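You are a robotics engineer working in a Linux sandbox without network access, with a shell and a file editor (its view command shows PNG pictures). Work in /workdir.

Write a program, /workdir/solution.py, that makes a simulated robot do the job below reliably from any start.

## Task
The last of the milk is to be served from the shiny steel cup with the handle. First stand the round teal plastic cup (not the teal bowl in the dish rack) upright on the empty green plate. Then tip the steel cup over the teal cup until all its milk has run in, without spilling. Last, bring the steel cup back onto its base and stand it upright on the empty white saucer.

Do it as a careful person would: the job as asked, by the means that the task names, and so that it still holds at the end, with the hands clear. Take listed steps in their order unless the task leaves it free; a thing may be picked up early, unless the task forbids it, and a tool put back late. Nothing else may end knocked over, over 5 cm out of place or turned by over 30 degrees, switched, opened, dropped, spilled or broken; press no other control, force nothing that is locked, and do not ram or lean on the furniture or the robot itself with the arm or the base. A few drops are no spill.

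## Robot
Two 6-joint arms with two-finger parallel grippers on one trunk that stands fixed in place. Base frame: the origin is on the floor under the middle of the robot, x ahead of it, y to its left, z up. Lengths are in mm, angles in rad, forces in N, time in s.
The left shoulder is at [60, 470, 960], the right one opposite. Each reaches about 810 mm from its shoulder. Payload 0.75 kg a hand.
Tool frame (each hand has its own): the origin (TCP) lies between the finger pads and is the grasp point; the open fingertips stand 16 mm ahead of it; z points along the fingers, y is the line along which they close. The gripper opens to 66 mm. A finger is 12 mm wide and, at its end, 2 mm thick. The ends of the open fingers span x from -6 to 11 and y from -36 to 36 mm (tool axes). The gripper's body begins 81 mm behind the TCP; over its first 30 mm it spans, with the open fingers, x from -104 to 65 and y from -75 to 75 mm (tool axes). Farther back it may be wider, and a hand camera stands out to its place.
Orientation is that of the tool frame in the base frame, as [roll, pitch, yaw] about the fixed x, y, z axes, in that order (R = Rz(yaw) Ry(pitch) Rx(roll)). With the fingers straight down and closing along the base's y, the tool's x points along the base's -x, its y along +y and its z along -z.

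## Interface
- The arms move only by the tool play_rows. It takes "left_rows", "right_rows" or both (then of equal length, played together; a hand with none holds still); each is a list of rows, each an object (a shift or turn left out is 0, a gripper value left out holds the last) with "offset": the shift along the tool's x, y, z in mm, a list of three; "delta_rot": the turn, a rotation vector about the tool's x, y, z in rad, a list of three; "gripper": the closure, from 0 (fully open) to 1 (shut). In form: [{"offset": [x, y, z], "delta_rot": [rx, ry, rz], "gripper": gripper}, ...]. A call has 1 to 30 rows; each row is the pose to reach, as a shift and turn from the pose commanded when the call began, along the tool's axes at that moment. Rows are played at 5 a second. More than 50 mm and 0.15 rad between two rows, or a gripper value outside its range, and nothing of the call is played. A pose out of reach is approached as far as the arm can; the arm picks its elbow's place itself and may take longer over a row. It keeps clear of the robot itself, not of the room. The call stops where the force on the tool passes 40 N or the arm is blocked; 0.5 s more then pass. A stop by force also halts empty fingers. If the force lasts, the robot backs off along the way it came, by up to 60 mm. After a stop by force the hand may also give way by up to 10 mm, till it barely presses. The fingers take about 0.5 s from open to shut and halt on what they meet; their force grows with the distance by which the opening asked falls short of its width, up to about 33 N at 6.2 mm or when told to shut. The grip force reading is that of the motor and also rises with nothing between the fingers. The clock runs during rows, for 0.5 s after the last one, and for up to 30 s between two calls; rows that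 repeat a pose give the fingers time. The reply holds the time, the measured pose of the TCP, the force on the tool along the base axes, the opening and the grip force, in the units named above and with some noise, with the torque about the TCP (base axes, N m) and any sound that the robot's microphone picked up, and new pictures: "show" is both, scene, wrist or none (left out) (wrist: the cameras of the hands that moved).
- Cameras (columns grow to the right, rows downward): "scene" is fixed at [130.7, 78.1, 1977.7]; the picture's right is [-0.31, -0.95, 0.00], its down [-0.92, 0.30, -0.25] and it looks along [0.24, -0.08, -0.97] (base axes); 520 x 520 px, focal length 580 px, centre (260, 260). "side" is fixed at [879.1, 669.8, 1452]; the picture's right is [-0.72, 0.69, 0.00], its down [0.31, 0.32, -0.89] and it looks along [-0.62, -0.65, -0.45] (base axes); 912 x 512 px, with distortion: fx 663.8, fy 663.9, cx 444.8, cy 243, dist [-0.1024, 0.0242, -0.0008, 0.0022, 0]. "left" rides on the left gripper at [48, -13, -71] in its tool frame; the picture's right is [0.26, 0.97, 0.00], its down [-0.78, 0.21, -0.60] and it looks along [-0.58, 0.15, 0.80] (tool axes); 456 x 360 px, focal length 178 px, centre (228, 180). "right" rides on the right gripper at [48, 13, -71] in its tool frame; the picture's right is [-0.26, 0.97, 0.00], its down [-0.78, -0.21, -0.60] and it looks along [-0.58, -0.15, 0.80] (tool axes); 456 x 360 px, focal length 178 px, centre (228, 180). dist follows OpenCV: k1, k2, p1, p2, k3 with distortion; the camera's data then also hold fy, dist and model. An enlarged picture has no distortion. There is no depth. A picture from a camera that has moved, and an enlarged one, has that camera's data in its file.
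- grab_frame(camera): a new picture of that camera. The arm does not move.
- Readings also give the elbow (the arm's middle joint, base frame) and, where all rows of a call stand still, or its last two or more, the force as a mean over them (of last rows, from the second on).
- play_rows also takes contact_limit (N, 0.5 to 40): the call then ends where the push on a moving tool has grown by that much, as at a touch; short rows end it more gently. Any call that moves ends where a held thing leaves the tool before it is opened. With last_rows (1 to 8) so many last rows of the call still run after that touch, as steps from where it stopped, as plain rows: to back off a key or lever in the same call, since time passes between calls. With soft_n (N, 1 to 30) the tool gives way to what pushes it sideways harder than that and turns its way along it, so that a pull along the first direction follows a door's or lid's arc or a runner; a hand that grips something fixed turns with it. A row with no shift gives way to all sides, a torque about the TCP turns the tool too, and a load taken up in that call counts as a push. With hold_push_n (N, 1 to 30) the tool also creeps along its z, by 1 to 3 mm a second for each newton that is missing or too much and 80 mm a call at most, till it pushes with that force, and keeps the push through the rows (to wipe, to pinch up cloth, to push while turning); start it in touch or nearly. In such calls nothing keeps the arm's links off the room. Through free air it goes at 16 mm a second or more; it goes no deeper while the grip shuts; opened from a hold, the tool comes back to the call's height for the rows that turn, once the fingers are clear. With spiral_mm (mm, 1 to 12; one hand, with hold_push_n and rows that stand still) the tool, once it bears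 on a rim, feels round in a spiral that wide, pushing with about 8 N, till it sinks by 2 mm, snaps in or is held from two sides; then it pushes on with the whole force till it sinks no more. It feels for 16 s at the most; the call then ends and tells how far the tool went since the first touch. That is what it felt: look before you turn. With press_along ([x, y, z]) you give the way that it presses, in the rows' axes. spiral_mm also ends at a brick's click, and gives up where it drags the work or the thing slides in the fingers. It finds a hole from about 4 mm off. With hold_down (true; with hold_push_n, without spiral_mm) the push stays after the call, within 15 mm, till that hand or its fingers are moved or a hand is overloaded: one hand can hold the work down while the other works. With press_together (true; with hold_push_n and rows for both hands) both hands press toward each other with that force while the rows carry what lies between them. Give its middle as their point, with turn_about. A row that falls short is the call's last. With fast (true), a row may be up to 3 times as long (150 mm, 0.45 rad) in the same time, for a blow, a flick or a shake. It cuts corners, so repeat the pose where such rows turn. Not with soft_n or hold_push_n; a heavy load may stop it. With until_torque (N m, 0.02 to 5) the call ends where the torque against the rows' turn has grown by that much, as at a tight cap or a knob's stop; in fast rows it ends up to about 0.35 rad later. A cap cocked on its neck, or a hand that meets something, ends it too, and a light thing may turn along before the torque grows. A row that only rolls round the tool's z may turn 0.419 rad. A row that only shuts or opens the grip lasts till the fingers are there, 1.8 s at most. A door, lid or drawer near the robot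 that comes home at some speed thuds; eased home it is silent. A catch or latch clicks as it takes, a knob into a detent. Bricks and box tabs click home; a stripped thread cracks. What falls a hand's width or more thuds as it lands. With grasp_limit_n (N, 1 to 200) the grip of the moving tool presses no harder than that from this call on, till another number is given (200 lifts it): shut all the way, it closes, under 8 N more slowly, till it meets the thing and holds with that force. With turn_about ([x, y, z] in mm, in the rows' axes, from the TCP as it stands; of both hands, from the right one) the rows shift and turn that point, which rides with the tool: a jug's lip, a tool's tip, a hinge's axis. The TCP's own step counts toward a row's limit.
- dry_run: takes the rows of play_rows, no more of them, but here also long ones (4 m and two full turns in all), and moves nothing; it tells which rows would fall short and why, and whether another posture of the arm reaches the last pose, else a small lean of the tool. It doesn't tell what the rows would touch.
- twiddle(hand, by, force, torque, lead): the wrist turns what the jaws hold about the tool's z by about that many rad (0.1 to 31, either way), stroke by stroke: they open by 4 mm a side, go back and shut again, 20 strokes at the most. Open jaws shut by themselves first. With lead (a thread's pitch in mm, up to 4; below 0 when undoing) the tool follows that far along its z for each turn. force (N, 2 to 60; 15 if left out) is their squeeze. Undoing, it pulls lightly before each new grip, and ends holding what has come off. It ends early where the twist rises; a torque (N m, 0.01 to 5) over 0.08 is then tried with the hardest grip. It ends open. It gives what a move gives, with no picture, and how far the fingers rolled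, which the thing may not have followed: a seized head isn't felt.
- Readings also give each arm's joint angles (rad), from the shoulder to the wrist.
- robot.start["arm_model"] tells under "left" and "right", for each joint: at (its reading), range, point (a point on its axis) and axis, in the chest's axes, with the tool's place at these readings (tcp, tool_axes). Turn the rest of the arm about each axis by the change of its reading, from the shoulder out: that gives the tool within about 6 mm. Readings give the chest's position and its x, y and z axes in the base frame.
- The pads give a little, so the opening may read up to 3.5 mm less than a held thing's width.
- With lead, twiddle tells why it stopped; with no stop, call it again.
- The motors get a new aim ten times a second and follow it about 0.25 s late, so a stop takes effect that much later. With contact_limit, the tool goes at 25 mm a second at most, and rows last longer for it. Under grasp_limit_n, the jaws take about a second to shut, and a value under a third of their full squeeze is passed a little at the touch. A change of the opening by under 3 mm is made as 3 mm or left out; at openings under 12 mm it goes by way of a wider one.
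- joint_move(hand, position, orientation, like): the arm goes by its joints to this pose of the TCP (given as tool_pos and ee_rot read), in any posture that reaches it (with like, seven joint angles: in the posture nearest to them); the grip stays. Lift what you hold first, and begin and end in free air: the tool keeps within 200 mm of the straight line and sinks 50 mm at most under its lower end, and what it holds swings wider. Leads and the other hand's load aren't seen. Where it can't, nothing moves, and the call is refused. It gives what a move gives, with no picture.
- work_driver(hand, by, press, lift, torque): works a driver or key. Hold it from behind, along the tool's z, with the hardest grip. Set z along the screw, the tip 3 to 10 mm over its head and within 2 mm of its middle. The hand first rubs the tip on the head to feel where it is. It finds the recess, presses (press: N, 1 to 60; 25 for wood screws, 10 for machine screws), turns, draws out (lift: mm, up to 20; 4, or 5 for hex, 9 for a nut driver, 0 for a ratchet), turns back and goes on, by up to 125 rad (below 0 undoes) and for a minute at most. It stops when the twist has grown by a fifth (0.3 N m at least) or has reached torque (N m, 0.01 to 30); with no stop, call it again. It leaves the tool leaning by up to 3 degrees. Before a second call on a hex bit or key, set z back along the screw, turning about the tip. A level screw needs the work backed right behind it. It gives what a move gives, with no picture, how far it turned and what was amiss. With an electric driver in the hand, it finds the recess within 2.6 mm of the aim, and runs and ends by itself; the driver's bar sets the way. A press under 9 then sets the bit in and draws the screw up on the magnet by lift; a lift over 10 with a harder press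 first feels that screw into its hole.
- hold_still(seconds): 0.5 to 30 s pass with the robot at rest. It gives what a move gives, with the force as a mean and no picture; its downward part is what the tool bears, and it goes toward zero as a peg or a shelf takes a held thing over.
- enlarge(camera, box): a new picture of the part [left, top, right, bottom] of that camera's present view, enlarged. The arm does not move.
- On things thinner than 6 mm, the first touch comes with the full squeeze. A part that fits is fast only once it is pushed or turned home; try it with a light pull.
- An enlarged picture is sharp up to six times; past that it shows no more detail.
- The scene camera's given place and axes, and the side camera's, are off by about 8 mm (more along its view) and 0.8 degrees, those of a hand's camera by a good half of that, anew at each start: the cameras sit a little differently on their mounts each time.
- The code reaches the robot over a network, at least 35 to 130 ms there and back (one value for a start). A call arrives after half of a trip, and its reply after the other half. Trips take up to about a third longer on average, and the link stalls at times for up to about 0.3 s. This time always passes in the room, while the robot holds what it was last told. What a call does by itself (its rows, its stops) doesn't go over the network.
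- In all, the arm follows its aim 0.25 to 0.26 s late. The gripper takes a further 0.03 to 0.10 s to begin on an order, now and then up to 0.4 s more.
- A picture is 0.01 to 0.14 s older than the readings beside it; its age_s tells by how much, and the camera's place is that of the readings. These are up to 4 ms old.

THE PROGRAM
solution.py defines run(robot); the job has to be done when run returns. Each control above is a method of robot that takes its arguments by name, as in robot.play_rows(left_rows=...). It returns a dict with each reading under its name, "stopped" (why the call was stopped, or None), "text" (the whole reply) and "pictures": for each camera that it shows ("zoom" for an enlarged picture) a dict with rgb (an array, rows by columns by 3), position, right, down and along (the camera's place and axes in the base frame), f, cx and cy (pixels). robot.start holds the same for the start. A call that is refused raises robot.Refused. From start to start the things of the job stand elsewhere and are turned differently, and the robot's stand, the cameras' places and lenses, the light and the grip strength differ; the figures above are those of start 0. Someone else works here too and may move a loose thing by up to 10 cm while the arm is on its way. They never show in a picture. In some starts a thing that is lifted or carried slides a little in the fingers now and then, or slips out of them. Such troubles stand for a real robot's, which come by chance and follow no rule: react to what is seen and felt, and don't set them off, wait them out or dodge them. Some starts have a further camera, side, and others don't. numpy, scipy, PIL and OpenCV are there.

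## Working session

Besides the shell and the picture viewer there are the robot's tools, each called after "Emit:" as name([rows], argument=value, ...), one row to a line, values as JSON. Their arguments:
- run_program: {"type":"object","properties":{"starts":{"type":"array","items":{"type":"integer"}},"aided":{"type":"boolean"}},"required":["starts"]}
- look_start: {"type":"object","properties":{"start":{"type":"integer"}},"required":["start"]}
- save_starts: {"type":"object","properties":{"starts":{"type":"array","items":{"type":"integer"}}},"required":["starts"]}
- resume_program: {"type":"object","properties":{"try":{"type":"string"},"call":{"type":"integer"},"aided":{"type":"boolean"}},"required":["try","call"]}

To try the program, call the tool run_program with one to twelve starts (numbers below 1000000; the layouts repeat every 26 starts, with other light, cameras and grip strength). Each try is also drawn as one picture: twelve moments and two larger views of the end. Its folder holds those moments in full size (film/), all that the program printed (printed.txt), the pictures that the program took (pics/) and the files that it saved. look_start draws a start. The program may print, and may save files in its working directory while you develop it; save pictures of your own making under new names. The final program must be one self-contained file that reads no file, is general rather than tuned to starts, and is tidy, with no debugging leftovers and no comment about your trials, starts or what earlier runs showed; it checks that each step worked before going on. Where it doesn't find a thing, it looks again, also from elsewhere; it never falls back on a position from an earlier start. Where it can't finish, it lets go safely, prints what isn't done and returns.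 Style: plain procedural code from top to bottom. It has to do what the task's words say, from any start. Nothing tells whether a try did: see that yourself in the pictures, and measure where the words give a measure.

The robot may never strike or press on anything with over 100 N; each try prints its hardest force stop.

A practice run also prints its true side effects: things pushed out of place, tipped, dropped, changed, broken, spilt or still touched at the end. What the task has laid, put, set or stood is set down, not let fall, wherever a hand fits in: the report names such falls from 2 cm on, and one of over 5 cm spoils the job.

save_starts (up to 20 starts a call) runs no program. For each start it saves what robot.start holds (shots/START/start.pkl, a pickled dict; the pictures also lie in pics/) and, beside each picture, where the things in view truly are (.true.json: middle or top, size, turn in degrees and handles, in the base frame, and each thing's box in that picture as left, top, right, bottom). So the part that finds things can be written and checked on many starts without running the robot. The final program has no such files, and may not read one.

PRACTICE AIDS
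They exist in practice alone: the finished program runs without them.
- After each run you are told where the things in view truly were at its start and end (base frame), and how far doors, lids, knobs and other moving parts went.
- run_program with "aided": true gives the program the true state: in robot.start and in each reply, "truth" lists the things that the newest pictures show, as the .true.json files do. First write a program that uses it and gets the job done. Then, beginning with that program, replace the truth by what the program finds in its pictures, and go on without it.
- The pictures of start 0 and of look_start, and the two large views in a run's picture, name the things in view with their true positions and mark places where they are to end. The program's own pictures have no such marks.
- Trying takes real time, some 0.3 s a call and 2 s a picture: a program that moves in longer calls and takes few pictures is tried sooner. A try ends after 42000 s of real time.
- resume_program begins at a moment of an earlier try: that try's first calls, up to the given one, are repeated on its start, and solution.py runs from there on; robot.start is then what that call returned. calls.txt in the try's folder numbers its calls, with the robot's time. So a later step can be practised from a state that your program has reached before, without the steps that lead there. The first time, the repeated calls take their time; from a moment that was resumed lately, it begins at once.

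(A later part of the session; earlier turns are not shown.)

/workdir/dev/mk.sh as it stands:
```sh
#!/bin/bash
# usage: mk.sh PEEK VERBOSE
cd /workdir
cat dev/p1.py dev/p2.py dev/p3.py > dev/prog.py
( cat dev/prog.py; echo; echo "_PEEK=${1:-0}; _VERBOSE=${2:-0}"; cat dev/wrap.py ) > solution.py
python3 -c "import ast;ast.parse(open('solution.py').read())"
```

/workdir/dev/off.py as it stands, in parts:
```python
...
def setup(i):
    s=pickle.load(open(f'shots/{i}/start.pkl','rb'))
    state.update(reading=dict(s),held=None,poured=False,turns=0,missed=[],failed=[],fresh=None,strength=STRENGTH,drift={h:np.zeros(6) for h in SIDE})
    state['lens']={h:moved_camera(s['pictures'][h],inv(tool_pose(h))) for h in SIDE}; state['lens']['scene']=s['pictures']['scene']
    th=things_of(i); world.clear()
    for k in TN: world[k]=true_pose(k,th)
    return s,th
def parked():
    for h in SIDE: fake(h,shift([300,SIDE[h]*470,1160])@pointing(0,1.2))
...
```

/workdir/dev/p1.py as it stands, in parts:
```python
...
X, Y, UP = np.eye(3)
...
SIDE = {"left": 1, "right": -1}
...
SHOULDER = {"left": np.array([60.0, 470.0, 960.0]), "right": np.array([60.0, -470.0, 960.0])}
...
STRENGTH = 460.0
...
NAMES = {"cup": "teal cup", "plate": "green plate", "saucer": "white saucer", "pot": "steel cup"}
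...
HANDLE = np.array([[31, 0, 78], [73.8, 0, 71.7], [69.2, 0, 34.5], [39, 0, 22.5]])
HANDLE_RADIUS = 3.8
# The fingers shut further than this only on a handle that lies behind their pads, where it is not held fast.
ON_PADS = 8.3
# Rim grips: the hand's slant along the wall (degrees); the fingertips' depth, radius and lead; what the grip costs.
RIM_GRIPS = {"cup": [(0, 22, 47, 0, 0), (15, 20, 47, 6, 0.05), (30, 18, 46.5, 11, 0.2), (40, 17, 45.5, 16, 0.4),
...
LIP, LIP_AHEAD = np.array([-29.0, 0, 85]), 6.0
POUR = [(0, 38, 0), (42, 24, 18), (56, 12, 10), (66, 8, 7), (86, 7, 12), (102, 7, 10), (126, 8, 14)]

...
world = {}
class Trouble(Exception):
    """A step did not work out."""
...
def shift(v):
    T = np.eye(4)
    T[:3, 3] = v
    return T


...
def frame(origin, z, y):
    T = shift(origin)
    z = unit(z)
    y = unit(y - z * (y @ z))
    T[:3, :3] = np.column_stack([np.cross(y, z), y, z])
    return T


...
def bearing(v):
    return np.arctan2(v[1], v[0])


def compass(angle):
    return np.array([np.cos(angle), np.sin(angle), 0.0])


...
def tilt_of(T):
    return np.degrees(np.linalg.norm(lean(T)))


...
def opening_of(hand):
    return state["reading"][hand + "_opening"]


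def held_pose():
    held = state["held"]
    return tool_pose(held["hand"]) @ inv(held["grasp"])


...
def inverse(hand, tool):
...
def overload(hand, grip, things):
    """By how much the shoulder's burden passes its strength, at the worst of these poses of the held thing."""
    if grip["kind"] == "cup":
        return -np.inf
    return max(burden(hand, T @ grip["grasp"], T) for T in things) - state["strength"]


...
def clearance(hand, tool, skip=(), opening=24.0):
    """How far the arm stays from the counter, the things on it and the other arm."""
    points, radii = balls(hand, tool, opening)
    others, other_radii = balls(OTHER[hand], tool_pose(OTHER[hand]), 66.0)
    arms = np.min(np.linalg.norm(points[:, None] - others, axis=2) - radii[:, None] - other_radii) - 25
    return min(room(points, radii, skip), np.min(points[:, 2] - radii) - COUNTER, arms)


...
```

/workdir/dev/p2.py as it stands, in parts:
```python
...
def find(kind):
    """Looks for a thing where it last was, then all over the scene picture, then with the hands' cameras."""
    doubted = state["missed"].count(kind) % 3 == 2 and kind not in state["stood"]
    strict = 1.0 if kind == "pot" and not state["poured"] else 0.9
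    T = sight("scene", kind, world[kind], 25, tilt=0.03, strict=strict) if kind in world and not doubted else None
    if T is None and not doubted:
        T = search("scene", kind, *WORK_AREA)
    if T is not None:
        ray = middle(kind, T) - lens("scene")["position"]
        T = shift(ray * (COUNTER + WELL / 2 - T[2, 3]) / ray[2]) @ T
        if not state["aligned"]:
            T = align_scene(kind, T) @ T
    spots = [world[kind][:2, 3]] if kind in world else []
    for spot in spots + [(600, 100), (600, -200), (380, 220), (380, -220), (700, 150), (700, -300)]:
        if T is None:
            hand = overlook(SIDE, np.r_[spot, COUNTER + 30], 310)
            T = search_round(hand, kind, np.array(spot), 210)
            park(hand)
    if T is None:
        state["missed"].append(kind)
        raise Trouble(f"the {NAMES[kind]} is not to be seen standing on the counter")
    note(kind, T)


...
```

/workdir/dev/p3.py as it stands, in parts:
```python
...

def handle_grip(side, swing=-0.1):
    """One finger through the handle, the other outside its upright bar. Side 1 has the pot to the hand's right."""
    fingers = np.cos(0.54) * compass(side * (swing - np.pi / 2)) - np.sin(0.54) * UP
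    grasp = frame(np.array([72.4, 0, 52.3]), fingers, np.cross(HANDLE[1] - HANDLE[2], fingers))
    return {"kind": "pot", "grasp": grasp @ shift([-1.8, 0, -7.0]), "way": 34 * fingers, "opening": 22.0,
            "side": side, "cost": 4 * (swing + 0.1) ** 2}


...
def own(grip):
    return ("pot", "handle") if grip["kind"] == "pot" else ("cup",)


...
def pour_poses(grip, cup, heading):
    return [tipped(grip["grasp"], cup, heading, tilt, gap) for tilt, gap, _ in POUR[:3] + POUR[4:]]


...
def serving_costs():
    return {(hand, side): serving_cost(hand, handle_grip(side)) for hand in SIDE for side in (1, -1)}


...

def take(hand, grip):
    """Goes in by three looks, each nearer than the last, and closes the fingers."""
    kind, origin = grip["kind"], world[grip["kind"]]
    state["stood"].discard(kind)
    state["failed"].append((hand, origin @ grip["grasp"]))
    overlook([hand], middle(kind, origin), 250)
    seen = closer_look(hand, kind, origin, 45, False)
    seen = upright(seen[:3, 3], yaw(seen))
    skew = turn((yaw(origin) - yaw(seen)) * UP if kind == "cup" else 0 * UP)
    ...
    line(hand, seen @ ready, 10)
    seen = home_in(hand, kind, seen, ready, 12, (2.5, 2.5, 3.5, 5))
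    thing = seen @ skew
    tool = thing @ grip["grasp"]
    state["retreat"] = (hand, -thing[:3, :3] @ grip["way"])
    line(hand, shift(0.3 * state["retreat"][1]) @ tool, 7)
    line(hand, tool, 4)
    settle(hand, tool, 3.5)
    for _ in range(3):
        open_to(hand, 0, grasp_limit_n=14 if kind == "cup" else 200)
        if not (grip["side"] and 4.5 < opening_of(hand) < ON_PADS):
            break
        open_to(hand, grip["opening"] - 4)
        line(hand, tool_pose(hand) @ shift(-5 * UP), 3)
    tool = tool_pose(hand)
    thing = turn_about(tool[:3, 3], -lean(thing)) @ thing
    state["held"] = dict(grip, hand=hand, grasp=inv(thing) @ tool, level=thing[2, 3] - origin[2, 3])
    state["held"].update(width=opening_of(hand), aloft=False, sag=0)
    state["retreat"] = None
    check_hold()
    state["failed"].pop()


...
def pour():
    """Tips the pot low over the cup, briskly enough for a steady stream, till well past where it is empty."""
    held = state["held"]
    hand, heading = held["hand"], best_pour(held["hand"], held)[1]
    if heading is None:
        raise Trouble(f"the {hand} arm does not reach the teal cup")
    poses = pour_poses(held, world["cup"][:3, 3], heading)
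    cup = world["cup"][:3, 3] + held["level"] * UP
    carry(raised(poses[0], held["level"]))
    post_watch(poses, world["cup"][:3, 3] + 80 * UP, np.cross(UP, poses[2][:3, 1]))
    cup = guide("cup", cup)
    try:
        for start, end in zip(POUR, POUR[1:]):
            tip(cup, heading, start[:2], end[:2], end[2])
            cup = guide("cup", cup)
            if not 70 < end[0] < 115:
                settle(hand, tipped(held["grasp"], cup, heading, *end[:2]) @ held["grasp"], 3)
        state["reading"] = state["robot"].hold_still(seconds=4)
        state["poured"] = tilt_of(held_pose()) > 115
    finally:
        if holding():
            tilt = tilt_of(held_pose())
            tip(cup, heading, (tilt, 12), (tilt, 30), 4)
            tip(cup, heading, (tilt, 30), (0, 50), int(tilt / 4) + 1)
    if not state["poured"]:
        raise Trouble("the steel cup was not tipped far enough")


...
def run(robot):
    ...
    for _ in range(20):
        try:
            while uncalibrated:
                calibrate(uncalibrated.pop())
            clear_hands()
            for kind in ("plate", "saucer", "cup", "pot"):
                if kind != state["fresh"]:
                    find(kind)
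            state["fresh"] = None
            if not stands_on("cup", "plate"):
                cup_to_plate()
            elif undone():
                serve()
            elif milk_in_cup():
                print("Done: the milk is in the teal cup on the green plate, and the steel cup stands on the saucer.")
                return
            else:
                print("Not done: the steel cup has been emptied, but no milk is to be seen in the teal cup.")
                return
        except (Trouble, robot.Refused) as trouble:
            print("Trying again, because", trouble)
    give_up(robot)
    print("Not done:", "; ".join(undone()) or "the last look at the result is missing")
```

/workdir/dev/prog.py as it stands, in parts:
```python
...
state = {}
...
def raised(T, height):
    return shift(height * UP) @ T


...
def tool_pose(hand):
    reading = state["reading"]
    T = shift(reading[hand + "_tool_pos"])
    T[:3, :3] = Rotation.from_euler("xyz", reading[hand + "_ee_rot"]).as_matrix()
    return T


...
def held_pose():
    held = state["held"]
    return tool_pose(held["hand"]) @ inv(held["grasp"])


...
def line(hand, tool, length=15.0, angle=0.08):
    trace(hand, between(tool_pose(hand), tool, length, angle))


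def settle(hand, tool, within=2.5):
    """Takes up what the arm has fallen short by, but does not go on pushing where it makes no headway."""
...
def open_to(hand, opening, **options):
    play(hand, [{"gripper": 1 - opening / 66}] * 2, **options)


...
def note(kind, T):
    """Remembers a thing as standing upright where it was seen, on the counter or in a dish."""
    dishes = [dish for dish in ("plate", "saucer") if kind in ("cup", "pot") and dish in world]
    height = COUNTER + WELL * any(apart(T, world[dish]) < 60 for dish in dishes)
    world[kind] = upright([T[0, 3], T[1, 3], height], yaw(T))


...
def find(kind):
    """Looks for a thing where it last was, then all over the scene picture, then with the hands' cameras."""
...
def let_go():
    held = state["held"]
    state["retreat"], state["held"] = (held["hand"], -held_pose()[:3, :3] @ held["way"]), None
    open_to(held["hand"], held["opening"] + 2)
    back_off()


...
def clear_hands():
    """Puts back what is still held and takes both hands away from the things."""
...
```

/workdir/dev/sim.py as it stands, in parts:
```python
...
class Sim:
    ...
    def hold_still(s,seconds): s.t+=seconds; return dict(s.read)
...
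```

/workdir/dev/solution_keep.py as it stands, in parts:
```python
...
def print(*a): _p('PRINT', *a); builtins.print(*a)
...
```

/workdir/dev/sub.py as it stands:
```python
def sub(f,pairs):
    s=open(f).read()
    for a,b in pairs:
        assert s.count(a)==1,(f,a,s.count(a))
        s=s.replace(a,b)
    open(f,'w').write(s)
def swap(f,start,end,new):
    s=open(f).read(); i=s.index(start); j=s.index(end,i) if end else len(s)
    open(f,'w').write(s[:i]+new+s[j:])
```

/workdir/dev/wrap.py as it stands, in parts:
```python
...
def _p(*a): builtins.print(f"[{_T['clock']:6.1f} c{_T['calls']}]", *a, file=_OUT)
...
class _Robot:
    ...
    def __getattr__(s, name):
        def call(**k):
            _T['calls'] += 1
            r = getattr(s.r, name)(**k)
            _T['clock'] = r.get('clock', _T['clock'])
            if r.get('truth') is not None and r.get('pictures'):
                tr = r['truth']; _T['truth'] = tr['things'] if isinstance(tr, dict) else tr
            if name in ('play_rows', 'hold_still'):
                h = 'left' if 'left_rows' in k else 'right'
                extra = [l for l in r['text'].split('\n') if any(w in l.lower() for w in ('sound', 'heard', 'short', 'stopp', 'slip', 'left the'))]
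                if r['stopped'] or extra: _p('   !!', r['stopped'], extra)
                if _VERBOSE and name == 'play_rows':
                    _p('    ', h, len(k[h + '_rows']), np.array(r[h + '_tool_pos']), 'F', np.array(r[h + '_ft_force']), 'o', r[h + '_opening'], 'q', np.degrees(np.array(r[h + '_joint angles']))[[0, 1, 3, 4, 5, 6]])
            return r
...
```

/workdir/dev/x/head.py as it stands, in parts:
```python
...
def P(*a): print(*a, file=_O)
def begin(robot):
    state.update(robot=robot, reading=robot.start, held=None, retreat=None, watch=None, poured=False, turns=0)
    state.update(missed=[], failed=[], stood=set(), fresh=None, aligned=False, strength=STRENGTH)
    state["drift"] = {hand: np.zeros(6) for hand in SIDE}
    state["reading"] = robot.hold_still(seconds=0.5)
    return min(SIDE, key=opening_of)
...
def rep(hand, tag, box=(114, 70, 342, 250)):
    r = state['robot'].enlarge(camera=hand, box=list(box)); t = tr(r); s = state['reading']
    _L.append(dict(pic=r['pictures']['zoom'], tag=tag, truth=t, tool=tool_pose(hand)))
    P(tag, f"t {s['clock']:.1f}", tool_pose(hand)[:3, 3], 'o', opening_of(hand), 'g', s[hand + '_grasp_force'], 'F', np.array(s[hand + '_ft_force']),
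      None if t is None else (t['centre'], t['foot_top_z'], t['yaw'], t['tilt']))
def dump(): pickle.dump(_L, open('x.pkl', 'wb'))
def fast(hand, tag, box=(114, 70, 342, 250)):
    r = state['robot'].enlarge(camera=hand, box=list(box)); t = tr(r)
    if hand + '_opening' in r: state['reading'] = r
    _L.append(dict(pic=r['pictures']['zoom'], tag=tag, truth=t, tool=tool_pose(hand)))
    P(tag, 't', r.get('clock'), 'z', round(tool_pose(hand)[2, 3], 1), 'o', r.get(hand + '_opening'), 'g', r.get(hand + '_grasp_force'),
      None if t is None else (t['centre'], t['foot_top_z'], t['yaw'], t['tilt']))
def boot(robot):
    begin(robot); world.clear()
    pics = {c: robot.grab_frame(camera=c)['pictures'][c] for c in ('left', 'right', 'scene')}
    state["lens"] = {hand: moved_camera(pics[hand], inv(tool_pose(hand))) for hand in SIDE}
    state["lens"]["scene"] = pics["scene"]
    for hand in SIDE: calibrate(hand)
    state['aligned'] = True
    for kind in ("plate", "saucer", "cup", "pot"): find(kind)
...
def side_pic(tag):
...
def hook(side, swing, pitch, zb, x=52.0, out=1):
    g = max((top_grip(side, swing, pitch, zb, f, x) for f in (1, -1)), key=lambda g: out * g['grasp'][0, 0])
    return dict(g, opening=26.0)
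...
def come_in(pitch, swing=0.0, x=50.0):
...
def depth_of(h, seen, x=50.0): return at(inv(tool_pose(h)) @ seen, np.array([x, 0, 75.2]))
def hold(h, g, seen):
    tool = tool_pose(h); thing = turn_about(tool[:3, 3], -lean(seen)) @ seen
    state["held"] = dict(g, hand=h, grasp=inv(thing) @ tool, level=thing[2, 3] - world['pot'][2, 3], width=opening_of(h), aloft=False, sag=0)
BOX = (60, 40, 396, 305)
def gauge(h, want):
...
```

```bash
cd /workdir; cat runs/045_start41/out.txt | cut -c1-160
```

```text
left -1 [-18.9  34.6  80.6 -77.4  67.9  27.8] 35.68053549897638
   gauge 6.5
===== 0.35 7 [3.1 0.8 6. ]
shut t 120.0 [507.7 123.8 976.7] o 9.4 g 32.4 F [17.5 -5.6  0.6] ([538.0, 115.0, 943.0], [900.0, 986.0], -4.0, 0)
 up t 124.1 [ 508.1  124.1 1023.2] o 9.4 g 33.3 F [  0.1  -1.  -12.2] ([538.0, 115.0, 989.0], [946.0, 1033.0], -5.0, 1)
  f12 t 125.2 [ 508.3  123.3 1025.7] o 10.3 g 14.5 F [13.3 -3.4 -7.8] ([525.0, 108.0, 983.0], [915.0, 1050.0], -46.0, 23)
  f12+ t 126.8 [ 508.2  123.2 1026.2] o 10.1 g 12.3 F [  5.5  -2.3 -10. ] ([520.0, 105.0, 983.0], [920.0, 1045.0], -49.0, 22)
 again t 127.8 [ 508.2  123.2 1026.5] o 9.7 g 33.5 F [ 7.9 -2.6 -9.2] ([520.0, 105.0, 983.0], [921.0, 1045.0], -49.0, 21)
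  f8 t 128.9 [ 508.1  123.2 1026.9] o 10.1 g 7.9 F [ 7.9 -2.7 -8.4] ([520.0, 105.0, 983.0], [921.0, 1046.0], -49.0, 22)
  f8+ t 130.5 [ 508.2  123.3 1027.4] o 10.1 g 8.1 F [ 7.8 -3.2 -9.6] ([520.0, 105.0, 984.0], [922.0, 1046.0], -49.0, 22)
 again t 131.5 [ 508.2  123.3 1027.8] o 9.7 g 32.6 F [ 9.1 -3.9 -9.2] ([520.0, 105.0, 985.0], [923.0, 1046.0], -49.0, 21)
  f4 t 132.5 [ 508.   123.4 1028.3] o 10.3 g 5.2 F [ 9.4 -3.9 -8.6] ([520.0, 105.0, 985.0], [922.0, 1047.0], -50.0, 22)
  f4+ t 134.1 [ 507.9  123.4 1028.8] o 10.3 g 5.3 F [ 7.8 -2.8 -7.9] ([520.0, 105.0, 985.0], [923.0, 1048.0], -50.0, 22)
 again t 135.1 [ 507.9  123.2 1029.1] o 9.7 g 32.8 F [10.6 -4.2 -7.5] ([520.0, 104.0, 986.0], [924.0, 1047.0], -50.0, 21)
  f1 t 136.0 [ 507.8  123.2 1029.4] o 11.3 g 4.4 F [13.7 -4.5 -6.7] ([519.0, 107.0, 985.0], [920.0, 1049.0], -50.0, 25)
  f1+ t 137.7 [ 507.7  123.4 1029.3] o 13.4 g 4.7 F [11.5 -4.  -7.6] ([516.0, 109.0, 982.0], [915.0, 1050.0], -51.0, 30)
 again t 139.2 [ 507.5  123.1 1029.5] o 9.4 g 32.7 F [ 5.8 -3.5 -8. ] ([516.0, 97.0, 988.0], [924.0, 1052.0], -53.0, 20)
left 1 [-58.5  43.8  63.7  69.8  87.2 -25.5] 18.442443517569906
   gauge 6.9
===== 0.35 -4 [ 1.7 -1.9 -8.1]
shut t 185.9 [492.9 122.1 973.7] o 6.1 g 33.6 F [  4.4 -12.    0.2] ([509.0, 97.0, 943.0], [900.0, 985.0], -54.0, 0)
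 up t 190.3 [ 493.5  121.9 1018.9] o 6.1 g 32.5 F [  0.7  -0.9 -12.9] ([510.0, 97.0, 987.0], [945.0, 1030.0], -54.0, 0)
  f12 t 191.3 [ 493.3  122.2 1021.6] o 6.3 g 13.5 F [  9.6 -13.4  -9.1] ([509.0, 97.0, 990.0], [946.0, 1033.0], -53.0, 1)
  f12+ t 192.9 [ 493.3  122.1 1022.1] o 6.3 g 14.5 F [  8.2 -13.6  -8. ] ([509.0, 97.0, 990.0], [946.0, 1034.0], -53.0, 1)
 again t 193.9 [ 493.3  122.2 1023.5] o 6.1 g 32.8 F [ 15.  -25.3  -5.5] ([509.0, 97.0, 992.0], [949.0, 1035.0], -53.0, 1)
  f8 t 195.0 [ 492.7  122.4 1025. ] o 6.7 g 8.4 F [ 4.9 -8.5 -8.2] ([507.0, 96.0, 993.0], [942.0, 1043.0], -50.0, 9)
  f8+ t 196.6 [ 492.9  122.3 1025.9] o 6.7 g 8.5 F [ 4.8 -9.  -7.4] ([507.0, 96.0, 993.0], [943.0, 1044.0], -50.0, 9)
 again t 197.6 [ 493.1  122.3 1026.9] o 6.3 g 33.1 F [  7.6 -13.9  -6. ] ([507.0, 96.0, 995.0], [946.0, 1044.0], -50.0, 9)
  f4 t 198.6 [ 493.2  122.1 1026.7] o 9.4 g 5.3 F [  9.3 -15.6  -6. ] ([508.0, 114.0, 986.0], [924.0, 1048.0], -21.0, 21)
  f4+ t 200.2 [ 493.2  122.1 1027.2] o 9.2 g 4.4 F [  9.5 -14.2  -6. ] ([507.0, 115.0, 986.0], [922.0, 1050.0], -15.0, 23)
 again t 201.2 [ 492.8  121.9 1027.1] o 6.1 g 32.9 F [ 10.4 -18.2  -5. ] ([512.0, 117.0, 989.0], [930.0, 1047.0], -13.0, 16)
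  f1 t 202.2 [ 493.1  121.9 1027.3] o 8.2 g 4.5 F [ 14.2 -24.9  -3.2] ([508.0, 116.0, 987.0], [925.0, 1049.0], -13.0, 22)
  f1+ t 203.8 [ 493.2  121.9 1027.6] o 9.7 g 3.6 F [ 14.6 -26.9  -2.6] ([506.0, 116.0, 986.0], [921.0, 1051.0], -13.0, 25)
 again t 204.8 [ 492.8  122.3 1027.8] o 6.3 g 33.1 F [-4.2  6.4 -9.7] ([512.0, 118.0, 990.0], [931.0, 1048.0], -12.0, 16)
```

```bash
cd /workdir; cat > dev/x/x13.py <<'EOF'
def run(robot):
    boot(robot)
    try:
      for pitch, want in ((0.33, -9), (0.33, -15), (0.2, -10)):
        h, side, seen, g = come_in(pitch, -0.08, 54)
        for zb in (20, 10, 0):
            tool = seen @ hook(side, -0.08, pitch, zb, 54)['grasp']; line(h, tool, 4, 0.04)
        settle(h, tool, 1.5); rep(h, 'in', BOX); gauge(h, want); P('=====', pitch, want, depth_of(h, seen, 54))
        rep(h, 'shut', BOX); hold(h, g, seen); spot = held_pose(); tool = tool_pose(h)
        line(h, raised(tool, 45), 4); settle(h, raised(tool, 45), 2); rep(h, ' up', BOX); side_pic('up')
        for f in (8, 1):
            open_to(h, 0, grasp_limit_n=f); rep(h, f'  f{f}', BOX); state['reading'] = robot.hold_still(seconds=1); rep(h, f'  f{f}+', BOX)
            open_to(h, 0, grasp_limit_n=200); rep(h, ' again', BOX)
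        side_pic('again')
        line(h, raised(tool, 14), 4); rep(h, 'low', BOX); open_to(h, 14); line(h, tool, 4); rep(h, 'down', BOX)
        note('pot', held_pose()); let_go(); rep(h, 'off'); clear_hands(); find('pot')
    except Trouble as e:
        P(e)
    dump()
EOF
cat dev/prog.py dev/x/head.py dev/x/x13.py > solution.py
```

```text
(no output)
```

Emit:
resume_program(try="033_start41", call=60, aided=true)

```text
start 41: the program ran to its end; ended at 209 s after 128 calls; force stops 0; side effects: none; picture: runs/046_start41/film.png
truly, at the start (base frame, mm): plastic cup middle [615.0, -86.0, 925.0], turned 89.0 degrees; bread plate middle [343.0, -60.0, 911.0], turned -5.0 degrees; milk pot middle [533.0, 119.0, 942.0], turned -3.0 degrees; saucer middle [323.0, 237.0, 911.0], turned -94.0 degrees; wiping cloth middle [564.0, 350.0, 901.0], its own corners [[516.0, 451.0, 901.0], [514.0, 253.0, 901.0], [519.0, 250.0, 903.0], [517.0, 449.0, 904.0]], 53% lying open; strawberry middle [625.0, 514.0, 917.0], turned -91.0 degrees; fruit dish middle [640.0, 510.0, 921.0], turned -90.0 degrees; strawberry middle [657.0, 510.0, 920.0], turned -90.0 degrees; pestle middle [620.0, 680.0, 970.0], turned -90.0 degrees; milk jug middle [657.0, 340.0, 960.0], turned 0.0 degrees
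truly, at the end (base frame, mm): plastic cup middle [344.0, -59.0, 934.0], turned 117.0 degrees; bread plate middle [343.0, -60.0, 911.0], turned -5.0 degrees; milk pot middle [526.0, 91.0, 942.0], turned -38.0 degrees; saucer middle [323.0, 237.0, 911.0], turned -94.0 degrees; wiping cloth middle [564.0, 350.0, 901.0], its own corners [[516.0, 451.0, 901.0], [514.0, 253.0, 901.0], [519.0, 250.0, 903.0], [517.0, 449.0, 904.0]], 53% lying open; milk jug middle [657.0, 340.0, 960.0], turned 0.0 degrees
```

```bash
cd /workdir; cat runs/046_start41/out.txt | sed 's/F \[[^]]*\]//' | cut -c1-150
```

```text
left -1 [-19.4  31.7  86.7 -82.   63.2  32.4] 33.08856151492648
in t 110.1 [502.5 115.6 973.3] o 26.0 g 0.1  ([533.0, 119.0, 942.0], [900.0, 985.0], -3.0, 0)
   gauge 5.9
===== 0.33 -9 [ 2.5  0.3 -5. ]
shut t 119.1 [503.9 111.  971.6] o 5.2 g 33.1  ([536.0, 117.0, 943.0], [899.0, 986.0], -2.0, 1)
 up t 123.2 [ 502.7  111.  1017.9] o 16.2 g 16.2  ([534.0, 107.0, 986.0], [931.0, 1040.0], -25.0, 12)
  f8 t 124.4 [ 503.5  111.5 1021.4] o 6.3 g 31.9  ([532.0, 107.0, 986.0], [929.0, 1044.0], -24.0, 12)
  f8+ t 126.0 [ 503.5  111.4 1022. ] o 6.3 g 31.6  ([532.0, 107.0, 987.0], [930.0, 1044.0], -24.0, 12)
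 again t 127.0 [ 503.6  111.4 1022.5] o 6.3 g 32.0  ([532.0, 107.0, 988.0], [931.0, 1045.0], -24.0, 12)
  f1 t 128.0 [ 503.7  111.4 1023.2] o 6.3 g 31.4  ([532.0, 107.0, 988.0], [931.0, 1045.0], -24.0, 12)
  f1+ t 129.6 [ 504.   111.2 1023.6] o 6.3 g 32.0  ([532.0, 107.0, 989.0], [932.0, 1046.0], -24.0, 12)
 again t 130.6 [ 504.   111.2 1024. ] o 6.3 g 31.3  ([532.0, 107.0, 989.0], [932.0, 1046.0], -24.0, 12)
low t 133.3 [504.2 111.9 986.8] o 6.3 g 30.9  ([532.0, 108.0, 952.0], [895.0, 1010.0], -24.0, 13)
down t 135.8 [504.  110.3 978.3] o 14.1 g 0.2  ([529.0, 107.0, 943.0], [900.0, 986.0], -14.0, 0)
off t 140.9 [ 496.9  153.1 1032.5] o 65.9 g 0.1  ([531.0, 106.0, 942.0], [900.0, 985.0], -14.0, 0)
left -1 [-19.2  37.8  75.8 -76.2  73.3  29.2] 33.08856151492648
in t 165.3 [500.4 111.2 972.9] o 26.0 g 0.0  ([531.0, 106.0, 942.0], [900.0, 985.0], -14.0, 0)
   gauge 6.1
===== 0.33 -15 [ -0.4   0.4 -16.2]
shut t 172.0 [495.8  96.3 969.4] o 4.2 g 33.0  ([532.0, 102.0, 943.0], [900.0, 986.0], -12.0, 0)
 up t 177.1 [ 495.8   96.2 1014.7] o 4.2 g 33.0  ([529.0, 98.0, 985.0], [934.0, 1036.0], -25.0, 7)
  f8 t 178.2 [ 495.9   96.1 1017.6] o 4.8 g 8.5  ([528.0, 98.0, 988.0], [936.0, 1039.0], -25.0, 7)
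  f8+ t 179.8 [ 495.8   96.2 1018. ] o 4.8 g 8.3  ([528.0, 98.0, 988.0], [937.0, 1039.0], -25.0, 7)
 again t 180.8 [ 495.9   95.8 1018.9] o 4.4 g 32.7  ([528.0, 97.0, 989.0], [938.0, 1040.0], -25.0, 7)
  f1 t 181.8 [ 495.9   95.9 1019.3] o 7.6 g 5.6  ([524.0, 98.0, 986.0], [929.0, 1042.0], -27.0, 12)
  f1+ t 183.4 [ 495.8   96.  1019.8] o 10.9 g 4.8  ([520.0, 100.0, 982.0], [919.0, 1045.0], -30.0, 20)
 again t 184.4 [ 495.6   96.1 1020.7] o 4.2 g 33.5  ([520.0, 89.0, 990.0], [935.0, 1044.0], -36.0, 10)
low t 187.1 [495.3  96.7 985.9] o 3.8 g 33.2  ([520.0, 93.0, 956.0], [900.0, 1012.0], -34.0, 12)
down t 189.9 [496.1  94.8 976.8] o 13.4 g 0.0  ([523.0, 90.0, 944.0], [900.0, 989.0], -39.0, 2)
off t 195.0 [ 497.6  139.2 1031.2] o 65.5 g 0.1  ([526.0, 91.0, 942.0], [900.0, 985.0], -38.0, 0)
left 1 [-58.1  63.6  31.1  77.  103.7 -16.9] 4.567365022815849
the left arm does not reach
```

```bash
cd /workdir; export OMP_NUM_THREADS=1 PYTHONPATH=$PYTHONPATH:dev; for i in 1 2 3; do cp dev/p$i.py dev/p${i}_c8.py; done; cat dev/sim.py; python3 - <<'EOF'
from sub import sub
sub('dev/p1.py',[('''# The fingers shut further than this only on a handle that lies behind their pads, where it is not held fast.
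ON_PADS = 8.3
''','''# The fingers' faces spread toward the palm, so the deeper the handle lies between them, the further they shut:
# the opening on a handle that lies well, and its change for each mm of depth.
SEATED, SPREAD = 5.5, 0.17
''')])
sub('dev/p3.py',[('''def handle_grip(side, swing=-0.1):
    """One finger through the handle, the other outside its upright bar. Side 1 has the pot to the hand's right."""
    fingers = np.cos(0.54) * compass(side * (swing - np.pi / 2)) - np.sin(0.54) * UP
    grasp = frame(np.array([72.4, 0, 52.3]), fingers, np.cross(HANDLE[1] - HANDLE[2], fingers))
    return {"kind": "pot", "grasp": grasp @ shift([-1.8, 0, -7.0]), "way": 34 * fingers, "opening": 22.0,
            "side": side, "cost": 4 * (swing + 0.1) ** 2}
''','''def handle_grip(side, swing=-0.1):
    """One finger through the handle to bear its top bar, the other on it. Side 1 has the pot to the hand's right."""
    fingers = np.cos(0.33) * compass(side * (swing - np.pi / 2)) - np.sin(0.33) * UP
    grasp = frame(np.array([52.2, 0, 74.9]), fingers, np.cross(fingers, HANDLE[1] - HANDLE[0]))
    return {"kind": "pot", "grasp": grasp @ shift(7 * UP), "way": 48 * fingers, "opening": 24.0,
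            "side": side, "cost": 4 * (swing + 0.1) ** 2}
'''),
('''def take(hand, grip):''','''def seat_handle(hand):
    """Shuts the fingers on the handle, and anew further in or out if their opening shows that it lies badly."""
    open_to(hand, 0, grasp_limit_n=200)
    for _ in range(3):
        short = min((opening_of(hand) - SEATED) / SPREAD, 14)
        if abs(short) < 5 or opening_of(hand) < 1:
            return
        open_to(hand, 17)
        line(hand, tool_pose(hand) @ shift(short * UP), 3)
        open_to(hand, 0)
    if opening_of(hand) > SEATED + 2.5:
        raise Trouble("the finger does not get well through the handle")


def take(hand, grip):'''),
('''    for _ in range(3):
        open_to(hand, 0, grasp_limit_n=14 if kind == "cup" else 200)
        if not (grip["side"] and 4.5 < opening_of(hand) < ON_PADS):
            break
        open_to(hand, grip["opening"] - 4)
        line(hand, tool_pose(hand) @ shift(-5 * UP), 3)
''','''    if grip["side"]:
        seat_handle(hand)
    else:
        open_to(hand, 0, grasp_limit_n=14 if kind == "cup" else 200)
'''),
('''    held = state["held"]
    return opening_of(held["hand"]) > (4.5 if held["side"] else 0.8)
''','''    return opening_of(state["held"]["hand"]) > 0.8
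''')])
EOF
bash dev/mk.sh 1 0; python3 - <<'EOF'
from prog import *
np.set_printoptions(precision=2,suppress=True)
for s in (1,-1): print(handle_grip(s)['grasp'])
EOF
```

```text
# kinematic stand-in: perfect arm, perfect sight
from off import *
import prog,builtins,traceback
np.set_printoptions(precision=1,suppress=True,linewidth=200)
class Sim:
    class Refused(Exception): pass
    def __init__(s,i,move=None):
        s.start,th=setup(i); s.true=dict(world); s.read=dict(s.start); s.held=None; s.t=0; s.near={}; s.maxtilt=0; s.ev=[]; s.minq=np.full(6,9.)
        s.jug=[np.array(t['centre']) for t in th if t['name']=='milk jug']
        if not s.jug:
            c=[t for t in th if t['name']=='wiping cloth']; s.jug=[np.array([657,c[0]['centre'][1]-10,960])] if c else []
        s.cy=s.jug[0][1]+10 if s.jug else None
        if move: 
            for k,d in move.items(): s.true[k]=shift(d)@s.true[k]
    def cloth(s,T):
        if T[2,3]>905 or not s.cy: return 999
        return np.hypot(max(abs(T[0,3]-564)-50,0),max(abs(T[1,3]-s.cy)-100,0))-37
    def pose(s,h):
        T=shift(s.read[h+'_tool_pos']); T[:3,:3]=Rotation.from_euler('xyz',s.read[h+'_ee_rot']).as_matrix(); return T
    def hold_still(s,seconds): s.t+=seconds; return dict(s.read)
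    def play_rows(s,**k):
        h='left' if 'left_rows' in k else 'right'; T0=s.pose(h); s.t+=0.2*len(k[h+'_rows'])+0.6
        for r in k[h+'_rows']:
            T=T0@shift(r.get('offset',[0,0,0]))@turn(r.get('delta_rot',[0,0,0]))
            if s.held and s.held[0]==h:
                kind=s.held[1]; P_=T@inv(s.held[2]); floor=900+9*any(apart(P_,s.true[d])<60 for d in ('plate','saucer'))
                if P_[2,3]<floor: T=raised(T,floor-P_[2,3]); P_=T@inv(s.held[2])
                s.true[kind]=P_; s.maxtilt=max(s.maxtilt,tilt_of(P_))
            s.read[h+'_tool_pos']=T[:3,3].copy(); s.read[h+'_ee_rot']=Rotation.from_matrix(T[:3,:3]).as_euler('xyz')
            q=inverse(h,T); s.minq=np.minimum(s.minq,slack(q))
            if s.held and s.held[0]==h:
                pq=getattr(s,'pq',q); d=q-pq
                if d[1]*d[2]<-1e-7: s.opp=min(getattr(s,'opp',999),np.degrees(q[2]))
                s.bur=max(getattr(s,'bur',0),burden(h,T,s.true['pot'])*(s.held[1]=='pot' and s.true['pot'][2,3]>912)); s.cl=min(getattr(s,'cl',999),s.cloth(s.true[s.held[1]]))
                s.top=max(getattr(s,'top',0),(s.true[s.held[1]][2,3]-900)*(s.maxtilt<1))
            s.pq=q
            pts,rad=balls(h,T,s.read[h+'_opening'])
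            for j in s.jug:
                for dx,R in ((23,43),(-45,8),(-64,8)):
                    out=np.linalg.norm(pts[:,:2]-(j[:2]+[dx,0]),axis=1)-R; over=pts[:,2]-1020
                    s.near['jug']=min(s.near.get('jug',999),np.min(np.hypot(np.maximum(out,0),np.maximum(over,0))-rad))
            o,orad=balls(OTHER[h],s.pose(OTHER[h]),66)
            s.near['arm']=min(s.near.get('arm',999),np.min(np.linalg.norm(pts[:,None]-o,axis=2)-rad[:,None]-orad))
            s.near['top']=min(s.near.get('top',999),np.min(pts[:,2]-rad)-900)
            if 'gripper' in r:
                op=66*(1-r['gripper'])
                if op<1 and not s.held:
                    kind=min(('cup','pot'),key=lambda k:apart(s.true[k],T)); g=inv(s.true[kind])@T; s.held=(h,kind,g); s.t0=s.true[kind].copy()
                    op=9.4 if g[0,3]>60 else 3.5; s.ev.append(f"{h[0]}:{kind}{'H' if op>5 else ''}")
                elif op<1: op=s.read[h+'_opening']
                elif s.held and s.held[0]==h:
                    k=s.held[1]; s.ev[-1]+=f"({apart(s.true[k],s.t0):.0f},{np.degrees(rotation(inv(s.t0)@s.true[k])[2]):.0f})" if k=='pot' and apart(s.true[k],s.true['saucer'])>20 else ''; s.held=None
                s.read[h+'_opening']=op
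        return dict(s.read,stopped=None)
S=[None]
prog.order_for=lambda hand,q: forward(hand,q)
prog.calibrate=lambda h: None
prog.sight=lambda cam,kind,*a,**k: S[0].true[kind].copy()
prog.search=lambda cam,kind,*a: S[0].true[kind].copy()
prog.still_there=lambda *a: True
if hasattr(prog,'milk_in_cup'): prog.milk_in_cup=lambda *a: True
_sl=prog.slide
def _slide(g):
    if state['held']['side']: S[0].ev.append(f'pull{apart(g,held_pose()):.0f}')
    _sl(g)
prog.slide=_slide
def go(i,move=None):
    S[0]=s=Sim(i,move); prog.print=lambda *a: s.ev.append('['+' '.join(map(str,a)).replace('Trying again, because ','')[:50]+']') if not str(a[0]).startswith('Done') else s.ev.append('DONE')
    t=time.time()
    try: prog.run(s)
    except Exception as e: s.ev.append('CRASH '+traceback.format_exc()[-300:])
    ev=[e for k,e in enumerate(s.ev) if not k or e!=s.ev[k-1] or e[0]!='[']
    return s,f"{i:2d} {s.t:.0f}s cpu {time.time()-t:.0f} tilt {s.maxtilt:.0f} opp {getattr(s,'opp',0):.0f} bur {getattr(s,'bur',0):.0f} cloth {getattr(s,'cl',999):.0f} near {[int(v) for v in s.near.values()]} slack {np.round(s.minq,2).min():.2f}@{np.argmin(s.minq)} "+' '.join(ev)
if __name__=='__main__':
    for i in eval(sys.argv[1]): print(go(i)[1],flush=True)
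[[ 0.99  0.14 -0.09 51.54]
 [-0.04 -0.33 -0.94 -6.59]
 [-0.16  0.93 -0.32 72.63]
 [ 0.    0.    0.    1.  ]]
[[ 0.99 -0.14 -0.09 51.54]
 [ 0.04 -0.33  0.94  6.59]
 [-0.16 -0.93 -0.32 72.63]
 [ 0.    0.    0.    1.  ]]
```

```bash
cd /workdir; export OMP_NUM_THREADS=1 PYTHONPATH=$PYTHONPATH:dev; sed -i "s/op=9.4 if g\[0,3\]>60 else 3.5/op=5.5 if prog.state['retreat'] and kind=='pot' and g[0,3]>45 and abs(g[2,2])<0.4 else 3.5/" dev/sim.py; time python3 dev/sim.py "range(26)" | cut -c1-200
```

```text
 0 53s cpu 4 tilt 0 opp 66 bur 0 cloth 484 near [158, 52, 26] slack 0.16@4 r:cup [neither arm can take the steel cup and do the rest] [Not done: the milk is not poured; the steel cup do]
 1 51s cpu 4 tilt 0 opp 46 bur 0 cloth 283 near [168, 117, 28] slack 0.18@4 r:cup [neither arm can take the steel cup and do the rest] [Not done: the milk is not poured; the steel cup do]
 2 49s cpu 4 tilt 0 opp 47 bur 0 cloth 318 near [149, 107, 28] slack 0.18@4 r:cup [neither arm can take the steel cup and do the rest] [Not done: the milk is not poured; the steel cup do]
 3 57s cpu 4 tilt 0 opp 46 bur 0 cloth 999 near [79, 26] slack 0.03@4 r:cup [neither arm can take the steel cup and do the rest] [Not done: the milk is not poured; the steel cup do]
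 4 152s cpu 3 tilt 126 opp 63 bur 459 cloth 142 near [144, 86, 26] slack 0.00@4 r:cup r:potH pull15 DONE
 5 51s cpu 4 tilt 0 opp 59 bur 0 cloth 513 near [190, 78, 26] slack 0.18@4 r:cup [neither arm can take the steel cup and do the rest] [Not done: the milk is not poured; the steel cup do]
 6 152s cpu 3 tilt 126 opp 49 bur 358 cloth 999 near [97, 29] slack 0.02@4 r:cup l:potH DONE
 7 53s cpu 4 tilt 0 opp 50 bur 0 cloth 999 near [95, 26] slack 0.05@4 r:cup [neither arm can take the steel cup and do the rest] [Not done: the milk is not poured; the steel cup do]
 8 56s cpu 4 tilt 0 opp 60 bur 0 cloth 999 near [95, 28] slack 0.05@4 r:cup [neither arm can take the steel cup and do the rest] [Not done: the milk is not poured; the steel cup do]
 9 151s cpu 3 tilt 126 opp 52 bur 378 cloth 999 near [65, 26] slack 0.05@4 r:cup r:potH DONE
10 58s cpu 8 tilt 0 opp 53 bur 0 cloth 999 near [105, 26] slack -0.11@4 r:cup [neither arm can take the steel cup and do the rest] [Not done: the milk is not poured; the steel cup do]
11 59s cpu 4 tilt 0 opp 56 bur 0 cloth 493 near [164, 97, 26] slack -0.06@4 r:cup [neither arm can take the steel cup and do the rest] [Not done: the milk is not poured; the steel cup do]
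12 53s cpu 4 tilt 0 opp 44 bur 0 cloth 301 near [174, 93, 26] slack 0.17@4 r:cup [neither arm can take the steel cup and do the rest] [Not done: the milk is not poured; the steel cup do]
13 54s cpu 4 tilt 0 opp 56 bur 0 cloth 999 near [92, 26] slack -0.10@4 r:cup [neither arm can take the steel cup and do the rest] [Not done: the milk is not poured; the steel cup do]
14 55s cpu 6 tilt 0 opp 61 bur 0 cloth 999 near [73, 26] slack -0.04@4 r:cup [neither arm can take the steel cup and do the rest] [Not done: the milk is not poured; the steel cup do]
15 149s cpu 3 tilt 126 opp 58 bur 430 cloth 999 near [119, 29] slack -0.05@4 r:cup l:potH DONE
16 53s cpu 4 tilt 0 opp 52 bur 0 cloth 999 near [158, 26] slack 0.05@4 r:cup [neither arm can take the steel cup and do the rest] [Not done: the milk is not poured; the steel cup do]
17 155s cpu 3 tilt 126 opp 48 bur 441 cloth 128 near [163, 76, 26] slack 0.00@4 r:cup r:potH pull15 DONE
18 61s cpu 6 tilt 0 opp 56 bur 0 cloth 999 near [82, 26] slack -0.11@4 r:cup [neither arm can take the steel cup and do the rest] [Not done: the milk is not poured; the steel cup do]
19 55s cpu 4 tilt 0 opp 52 bur 0 cloth 999 near [72, 26] slack -0.05@4 r:cup [neither arm can take the steel cup and do the rest] [Not done: the milk is not poured; the steel cup do]
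20 59s cpu 5 tilt 0 opp 51 bur 0 cloth 999 near [114, 26] slack -0.03@4 r:cup [neither arm can take the steel cup and do the rest] [Not done: the milk is not poured; the steel cup do]
21 52s cpu 3 tilt 0 opp 70 bur 0 cloth 999 near [89, 26] slack -0.00@4 r:cup [neither arm can take the steel cup and do the rest] [Not done: the milk is not poured; the steel cup do]
22 51s cpu 4 tilt 0 opp 56 bur 0 cloth 340 near [151, 129, 29] slack 0.17@4 r:cup [neither arm can take the steel cup and do the rest] [Not done: the milk is not poured; the steel cup do]
23 148s cpu 3 tilt 126 opp 56 bur 452 cloth 120 near [37, 68, 26] slack 0.06@4 r:cup l:potH DONE
24 55s cpu 4 tilt 0 opp 40 bur 0 cloth 286 near [182, 140, 29] slack 0.00@4 r:cup [neither arm can take the steel cup and do the rest] [Not done: the milk is not poured; the steel cup do]
25 55s cpu 4 tilt 0 opp 49 bur 0 cloth 999 near [103, 28] slack -0.03@4 r:cup [neither arm can take the steel cup and do the rest] [Not done: the milk is not poured; the steel cup do]
real	1m45.806s
user	1m43.289s
sys	0m0.120s
```

```bash
cd /workdir; export OMP_NUM_THREADS=1 PYTHONPATH=$PYTHONPATH:dev; cat > dev/t45.py <<'EOF'
from off import *
np.set_printoptions(precision=0,suppress=True,linewidth=200)
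for i in eval(sys.argv[1]):
    setup(i); parked(); world['cup']=raised(world['plate'],10); cup=world['cup'][:3,3]
    print(i,cup,{k:round(v,2) for k,v in serving_costs().items()})
    for hand in SIDE:
        for side in (1,-1):
            g=handle_grip(side)
            for d in (32,56):
                ps=pour_poses(g,cup,bearing(cup-SHOULDER[hand])+side*np.radians(d))
                print(' ',hand,side,d,[ (np.degrees(inverse(hand,T@g['grasp']))[2:].round().astype(int).tolist(), round(clearance(hand,T@g['grasp'],own(g)))) for T in (ps[0],ps[1],ps[3],ps[5])], round(overload(hand,g,ps)))
EOF
python3 dev/t45.py "[0,1]"
```

```text
0 [345. -33. 910.] {('left', 1): np.float64(inf), ('left', -1): np.float64(inf), ('right', 1): inf, ('right', -1): inf}
  left 1 32 [([104, 88, 35, -21], 84), ([96, 82, 36, 31], 104), ([98, 107, 47, 47], 34), ([94, 120, 63, 72], 2)] -76
  left 1 56 [([92, 77, 67, -22], 84), ([84, 76, 68, 28], 104), ([78, 89, 73, 60], 34), ([66, 101, 81, 93], 2)] -29
  left -1 32 [([104, -88, 35, 21], 84), ([96, -82, 36, -31], 104), ([98, -107, 47, -47], 34), ([94, -120, 63, -72], 2)] -76
  left -1 56 [([92, -77, 67, 22], 84), ([84, -76, 68, -28], 104), ([78, -89, 73, -60], 34), ([66, -101, 81, -93], 2)] -29
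  right 1 32 [([117, 91, 36, -26], 84), ([109, 86, 37, 25], 104), ([111, 110, 50, 42], 34), ([108, 121, 68, 67], 2)] -124
  right 1 56 [([106, 78, 69, -27], 84), ([99, 77, 69, 22], 104), ([94, 90, 75, 53], 34), ([84, 101, 85, 85], 2)] -76
  right -1 32 [([117, -91, 36, 26], 84), ([109, -86, 37, -25], 104), ([111, -110, 50, -42], 34), ([108, -121, 68, -67], 2)] -124
  right -1 56 [([106, -78, 69, 27], 84), ([99, -77, 69, -22], 104), ([94, -90, 75, -53], 34), ([84, -101, 85, -85], 2)] -76
1 [372. -92. 910.] {('left', 1): np.float64(inf), ('left', -1): np.float64(inf), ('right', 1): inf, ('right', -1): inf}
  left 1 32 [([87, 81, 35, -12], 84), ([78, 75, 37, 41], 104), ([79, 101, 44, 57], 34), ([75, 117, 57, 80], 2)] -21
  left 1 56 [([73, 74, 67, -15], 84), ([63, 73, 68, 36], 104), ([54, 86, 71, 72], 34), ([29, 98, 76, 111], 2)] 27
  left -1 32 [([87, -81, 35, 12], 84), ([78, -75, 37, -41], 104), ([79, -101, 44, -57], 34), ([75, -117, 57, -80], 2)] -21
  left -1 56 [([73, -74, 67, 15], 84), ([63, -73, 68, -36], 104), ([54, -86, 71, -72], 34), ([29, -98, 76, -111], 2)] 27
  right 1 32 [([123, 92, 37, -27], 84), ([116, 87, 37, 24], 104), ([118, 110, 52, 40], 34), ([115, 120, 71, 65], 2)] -151
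  right 1 56 [([112, 78, 70, -29], 84), ([106, 78, 70, 20], 104), ([102, 90, 76, 50], 34), ([93, 100, 87, 81], 2)] -102
  right -1 32 [([123, -92, 37, 27], 84), ([116, -87, 37, -24], 104), ([118, -110, 52, -40], 34), ([115, -120, 71, -65], 2)] -151
  right -1 56 [([112, -78, 70, 29], 84), ([106, -78, 70, -20], 104), ([102, -90, 76, -50], 34), ([93, -100, 87, -81], 2)] -102
```

```bash
cd /workdir; export OMP_NUM_THREADS=1 PYTHONPATH=$PYTHONPATH:dev; python3 - <<'EOF'
from sub import sub
sub('dev/p1.py',[("(102, 7, 10), (126, 8, 14)]","(102, 8, 10), (121, 18, 12)]")])
sub('dev/p3.py',[("tilt_of(held_pose()) > 115","tilt_of(held_pose()) > 112")])
EOF
bash dev/mk.sh 1 0; time python3 dev/sim.py "range(26)" | cut -c1-200
```

```text
 0 185s cpu 4 tilt 121 opp 49 bur 393 cloth 82 near [104, 52, 26] slack 0.16@4 r:cup l:pot(2,60) l:potH DONE
 1 183s cpu 4 tilt 121 opp 46 bur 434 cloth 141 near [149, 78, 28] slack 0.18@4 r:cup l:pot(136,84) l:potH DONE
 2 180s cpu 4 tilt 121 opp 47 bur 435 cloth 133 near [148, 75, 28] slack 0.18@4 r:cup l:pot(92,-48) r:potH DONE
 3 183s cpu 4 tilt 121 opp 46 bur 396 cloth 999 near [79, 26] slack 0.03@4 r:cup r:pot(2,24) r:potH DONE
 4 151s cpu 3 tilt 121 opp 63 bur 459 cloth 142 near [144, 86, 26] slack 0.00@4 r:cup r:potH pull15 DONE
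 5 176s cpu 3 tilt 121 opp 55 bur 433 cloth 149 near [93, 78, 26] slack 0.12@4 r:cup l:pot(92,-60) l:potH DONE
 6 152s cpu 2 tilt 121 opp 49 bur 367 cloth 999 near [97, 29] slack 0.02@4 r:cup l:potH DONE
 7 187s cpu 4 tilt 121 opp 42 bur 382 cloth 999 near [95, 26] slack -0.02@4 r:cup r:pot(2,84) r:potH DONE
 8 193s cpu 4 tilt 121 opp 32 bur 420 cloth 999 near [95, 28] slack 0.03@2 r:cup r:pot(136,120) r:potH DONE
 9 151s cpu 2 tilt 121 opp 52 bur 378 cloth 999 near [65, 26] slack 0.05@4 r:cup r:potH DONE
10 220s cpu 6 tilt 121 opp 53 bur 419 cloth 999 near [105, 26] slack -0.11@4 r:cup l:potH pull2(2,48) r:potH [the right arm does not reach the white saucer](2,0) l:potH DONE
11 187s cpu 4 tilt 121 opp 34 bur 424 cloth 147 near [109, 97, 26] slack -0.06@4 r:cup l:pot(92,-36) l:potH DONE
12 184s cpu 3 tilt 121 opp 44 bur 415 cloth 56 near [116, 65, 26] slack 0.06@0 r:cup l:pot(2,96) l:potH DONE
13 183s cpu 3 tilt 121 opp 38 bur 371 cloth 999 near [63, 26] slack -0.10@4 r:cup l:pot(92,96) l:potH DONE
14 151s cpu 2 tilt 121 opp 61 bur 386 cloth 999 near [73, 26] slack -0.04@4 r:cup l:potH DONE
15 150s cpu 3 tilt 121 opp 58 bur 393 cloth 999 near [119, 29] slack -0.05@4 r:cup l:potH DONE
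16 186s cpu 4 tilt 121 opp 41 bur 359 cloth 999 near [127, 26] slack 0.05@4 r:cup r:pot(48,-72) r:potH DONE
17 153s cpu 2 tilt 121 opp 48 bur 448 cloth 128 near [163, 76, 26] slack 0.00@4 r:cup r:potH pull15 DONE
18 157s cpu 2 tilt 121 opp 56 bur 430 cloth 999 near [82, 26] slack -0.11@4 r:cup l:potH DONE
19 250s cpu 7 tilt 121 opp 52 bur 443 cloth 999 near [72, 26] slack -0.05@4 r:cup l:pot(47,-48) r:potH [the right arm does not reach the white saucer](141,-60) r:pot(46,-36) l:potH DONE
20 192s cpu 4 tilt 121 opp 49 bur 445 cloth 999 near [114, 26] slack -0.03@4 r:cup l:pot(47,96) r:potH DONE
21 227s cpu 5 tilt 121 opp 50 bur 457 cloth 999 near [88, 26] slack -0.00@4 r:cup r:pot(137,-96) r:potH [the right arm does not reach the white saucer](43,-84) r:potH DONE
22 171s cpu 4 tilt 121 opp 48 bur 453 cloth 104 near [96, 76, 29] slack 0.05@4 r:cup l:pot(2,24) l:potH DONE
23 147s cpu 3 tilt 121 opp 56 bur 450 cloth 120 near [37, 68, 26] slack 0.06@4 r:cup l:potH DONE
24 182s cpu 4 tilt 121 opp 40 bur 411 cloth 79 near [87, 56, 29] slack 0.00@4 r:cup l:pot(3,60) l:potH DONE
25 249s cpu 7 tilt 121 opp 49 bur 441 cloth 999 near [95, 28] slack -0.03@4 r:cup l:pot(47,-36) r:potH [the right arm does not reach the white saucer](139,-72) r:pot(2,-36) l:potH DONE
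real	1m36.687s
user	1m35.245s
sys	0m0.101s
```

```bash
cd /workdir; export OMP_NUM_THREADS=1 PYTHONPATH=$PYTHONPATH:dev; python3 - <<'EOF'
from sub import sub
sub('dev/p2.py',[('''        state["missed"].append(kind)
        raise Trouble(f"the {NAMES[kind]} is not to be seen standing on the counter")''','''        state["missed"].append(kind)
        state["searches"] += 1
        raise Trouble(f"the {NAMES[kind]} is not to be seen standing on the counter")''')])
sub('dev/p3.py',[('''aligned=False, strength=STRENGTH)''','''aligned=False, searches=0, strength=STRENGTH)'''),
('''            state["fresh"] = None
            if not stands_on''','''            state.update(fresh=None, searches=0)
            if not stands_on'''),
('''            print("Trying again, because", trouble)
''','''            print("Trying again, because", trouble)
        if state["searches"] > 3:
            break
''')])
sub('dev/wrap.py',[('''                if _VERBOSE and name''','''                if state['held'] and r[state['held']['hand'] + '_grasp_force'] < (9 if state['held']['kind'] == 'cup' else 27): _p('   ~~ weak grip', r[state['held']['hand'] + '_grasp_force'], r[state['held']['hand'] + '_opening'])
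                if name == 'play_rows' and k[h + '_rows'][0].get('gripper') == 1: _p('   shut', r[h + '_opening'])
                if _VERBOSE and name''')])
sub('dev/x/head.py',[("aligned=False, strength","aligned=False, searches=0, strength")])
EOF
bash dev/mk.sh 1 0; python3 dev/wraptest.py 4 | tail -3; cat dev/why.sh
```

```text
[   0.0 c10] end; pictures 0

#!/bin/bash
# why.sh RUN [lines before] [lines after]
cut -c1-${4:-175} runs/$1/out.txt | grep -v "guide $\|overlook $\|still_there" | sed 's/; the commanded.*//; s/  */ /g' | grep -B${2:-8} -A${3:-0} "PRINT Try"
```

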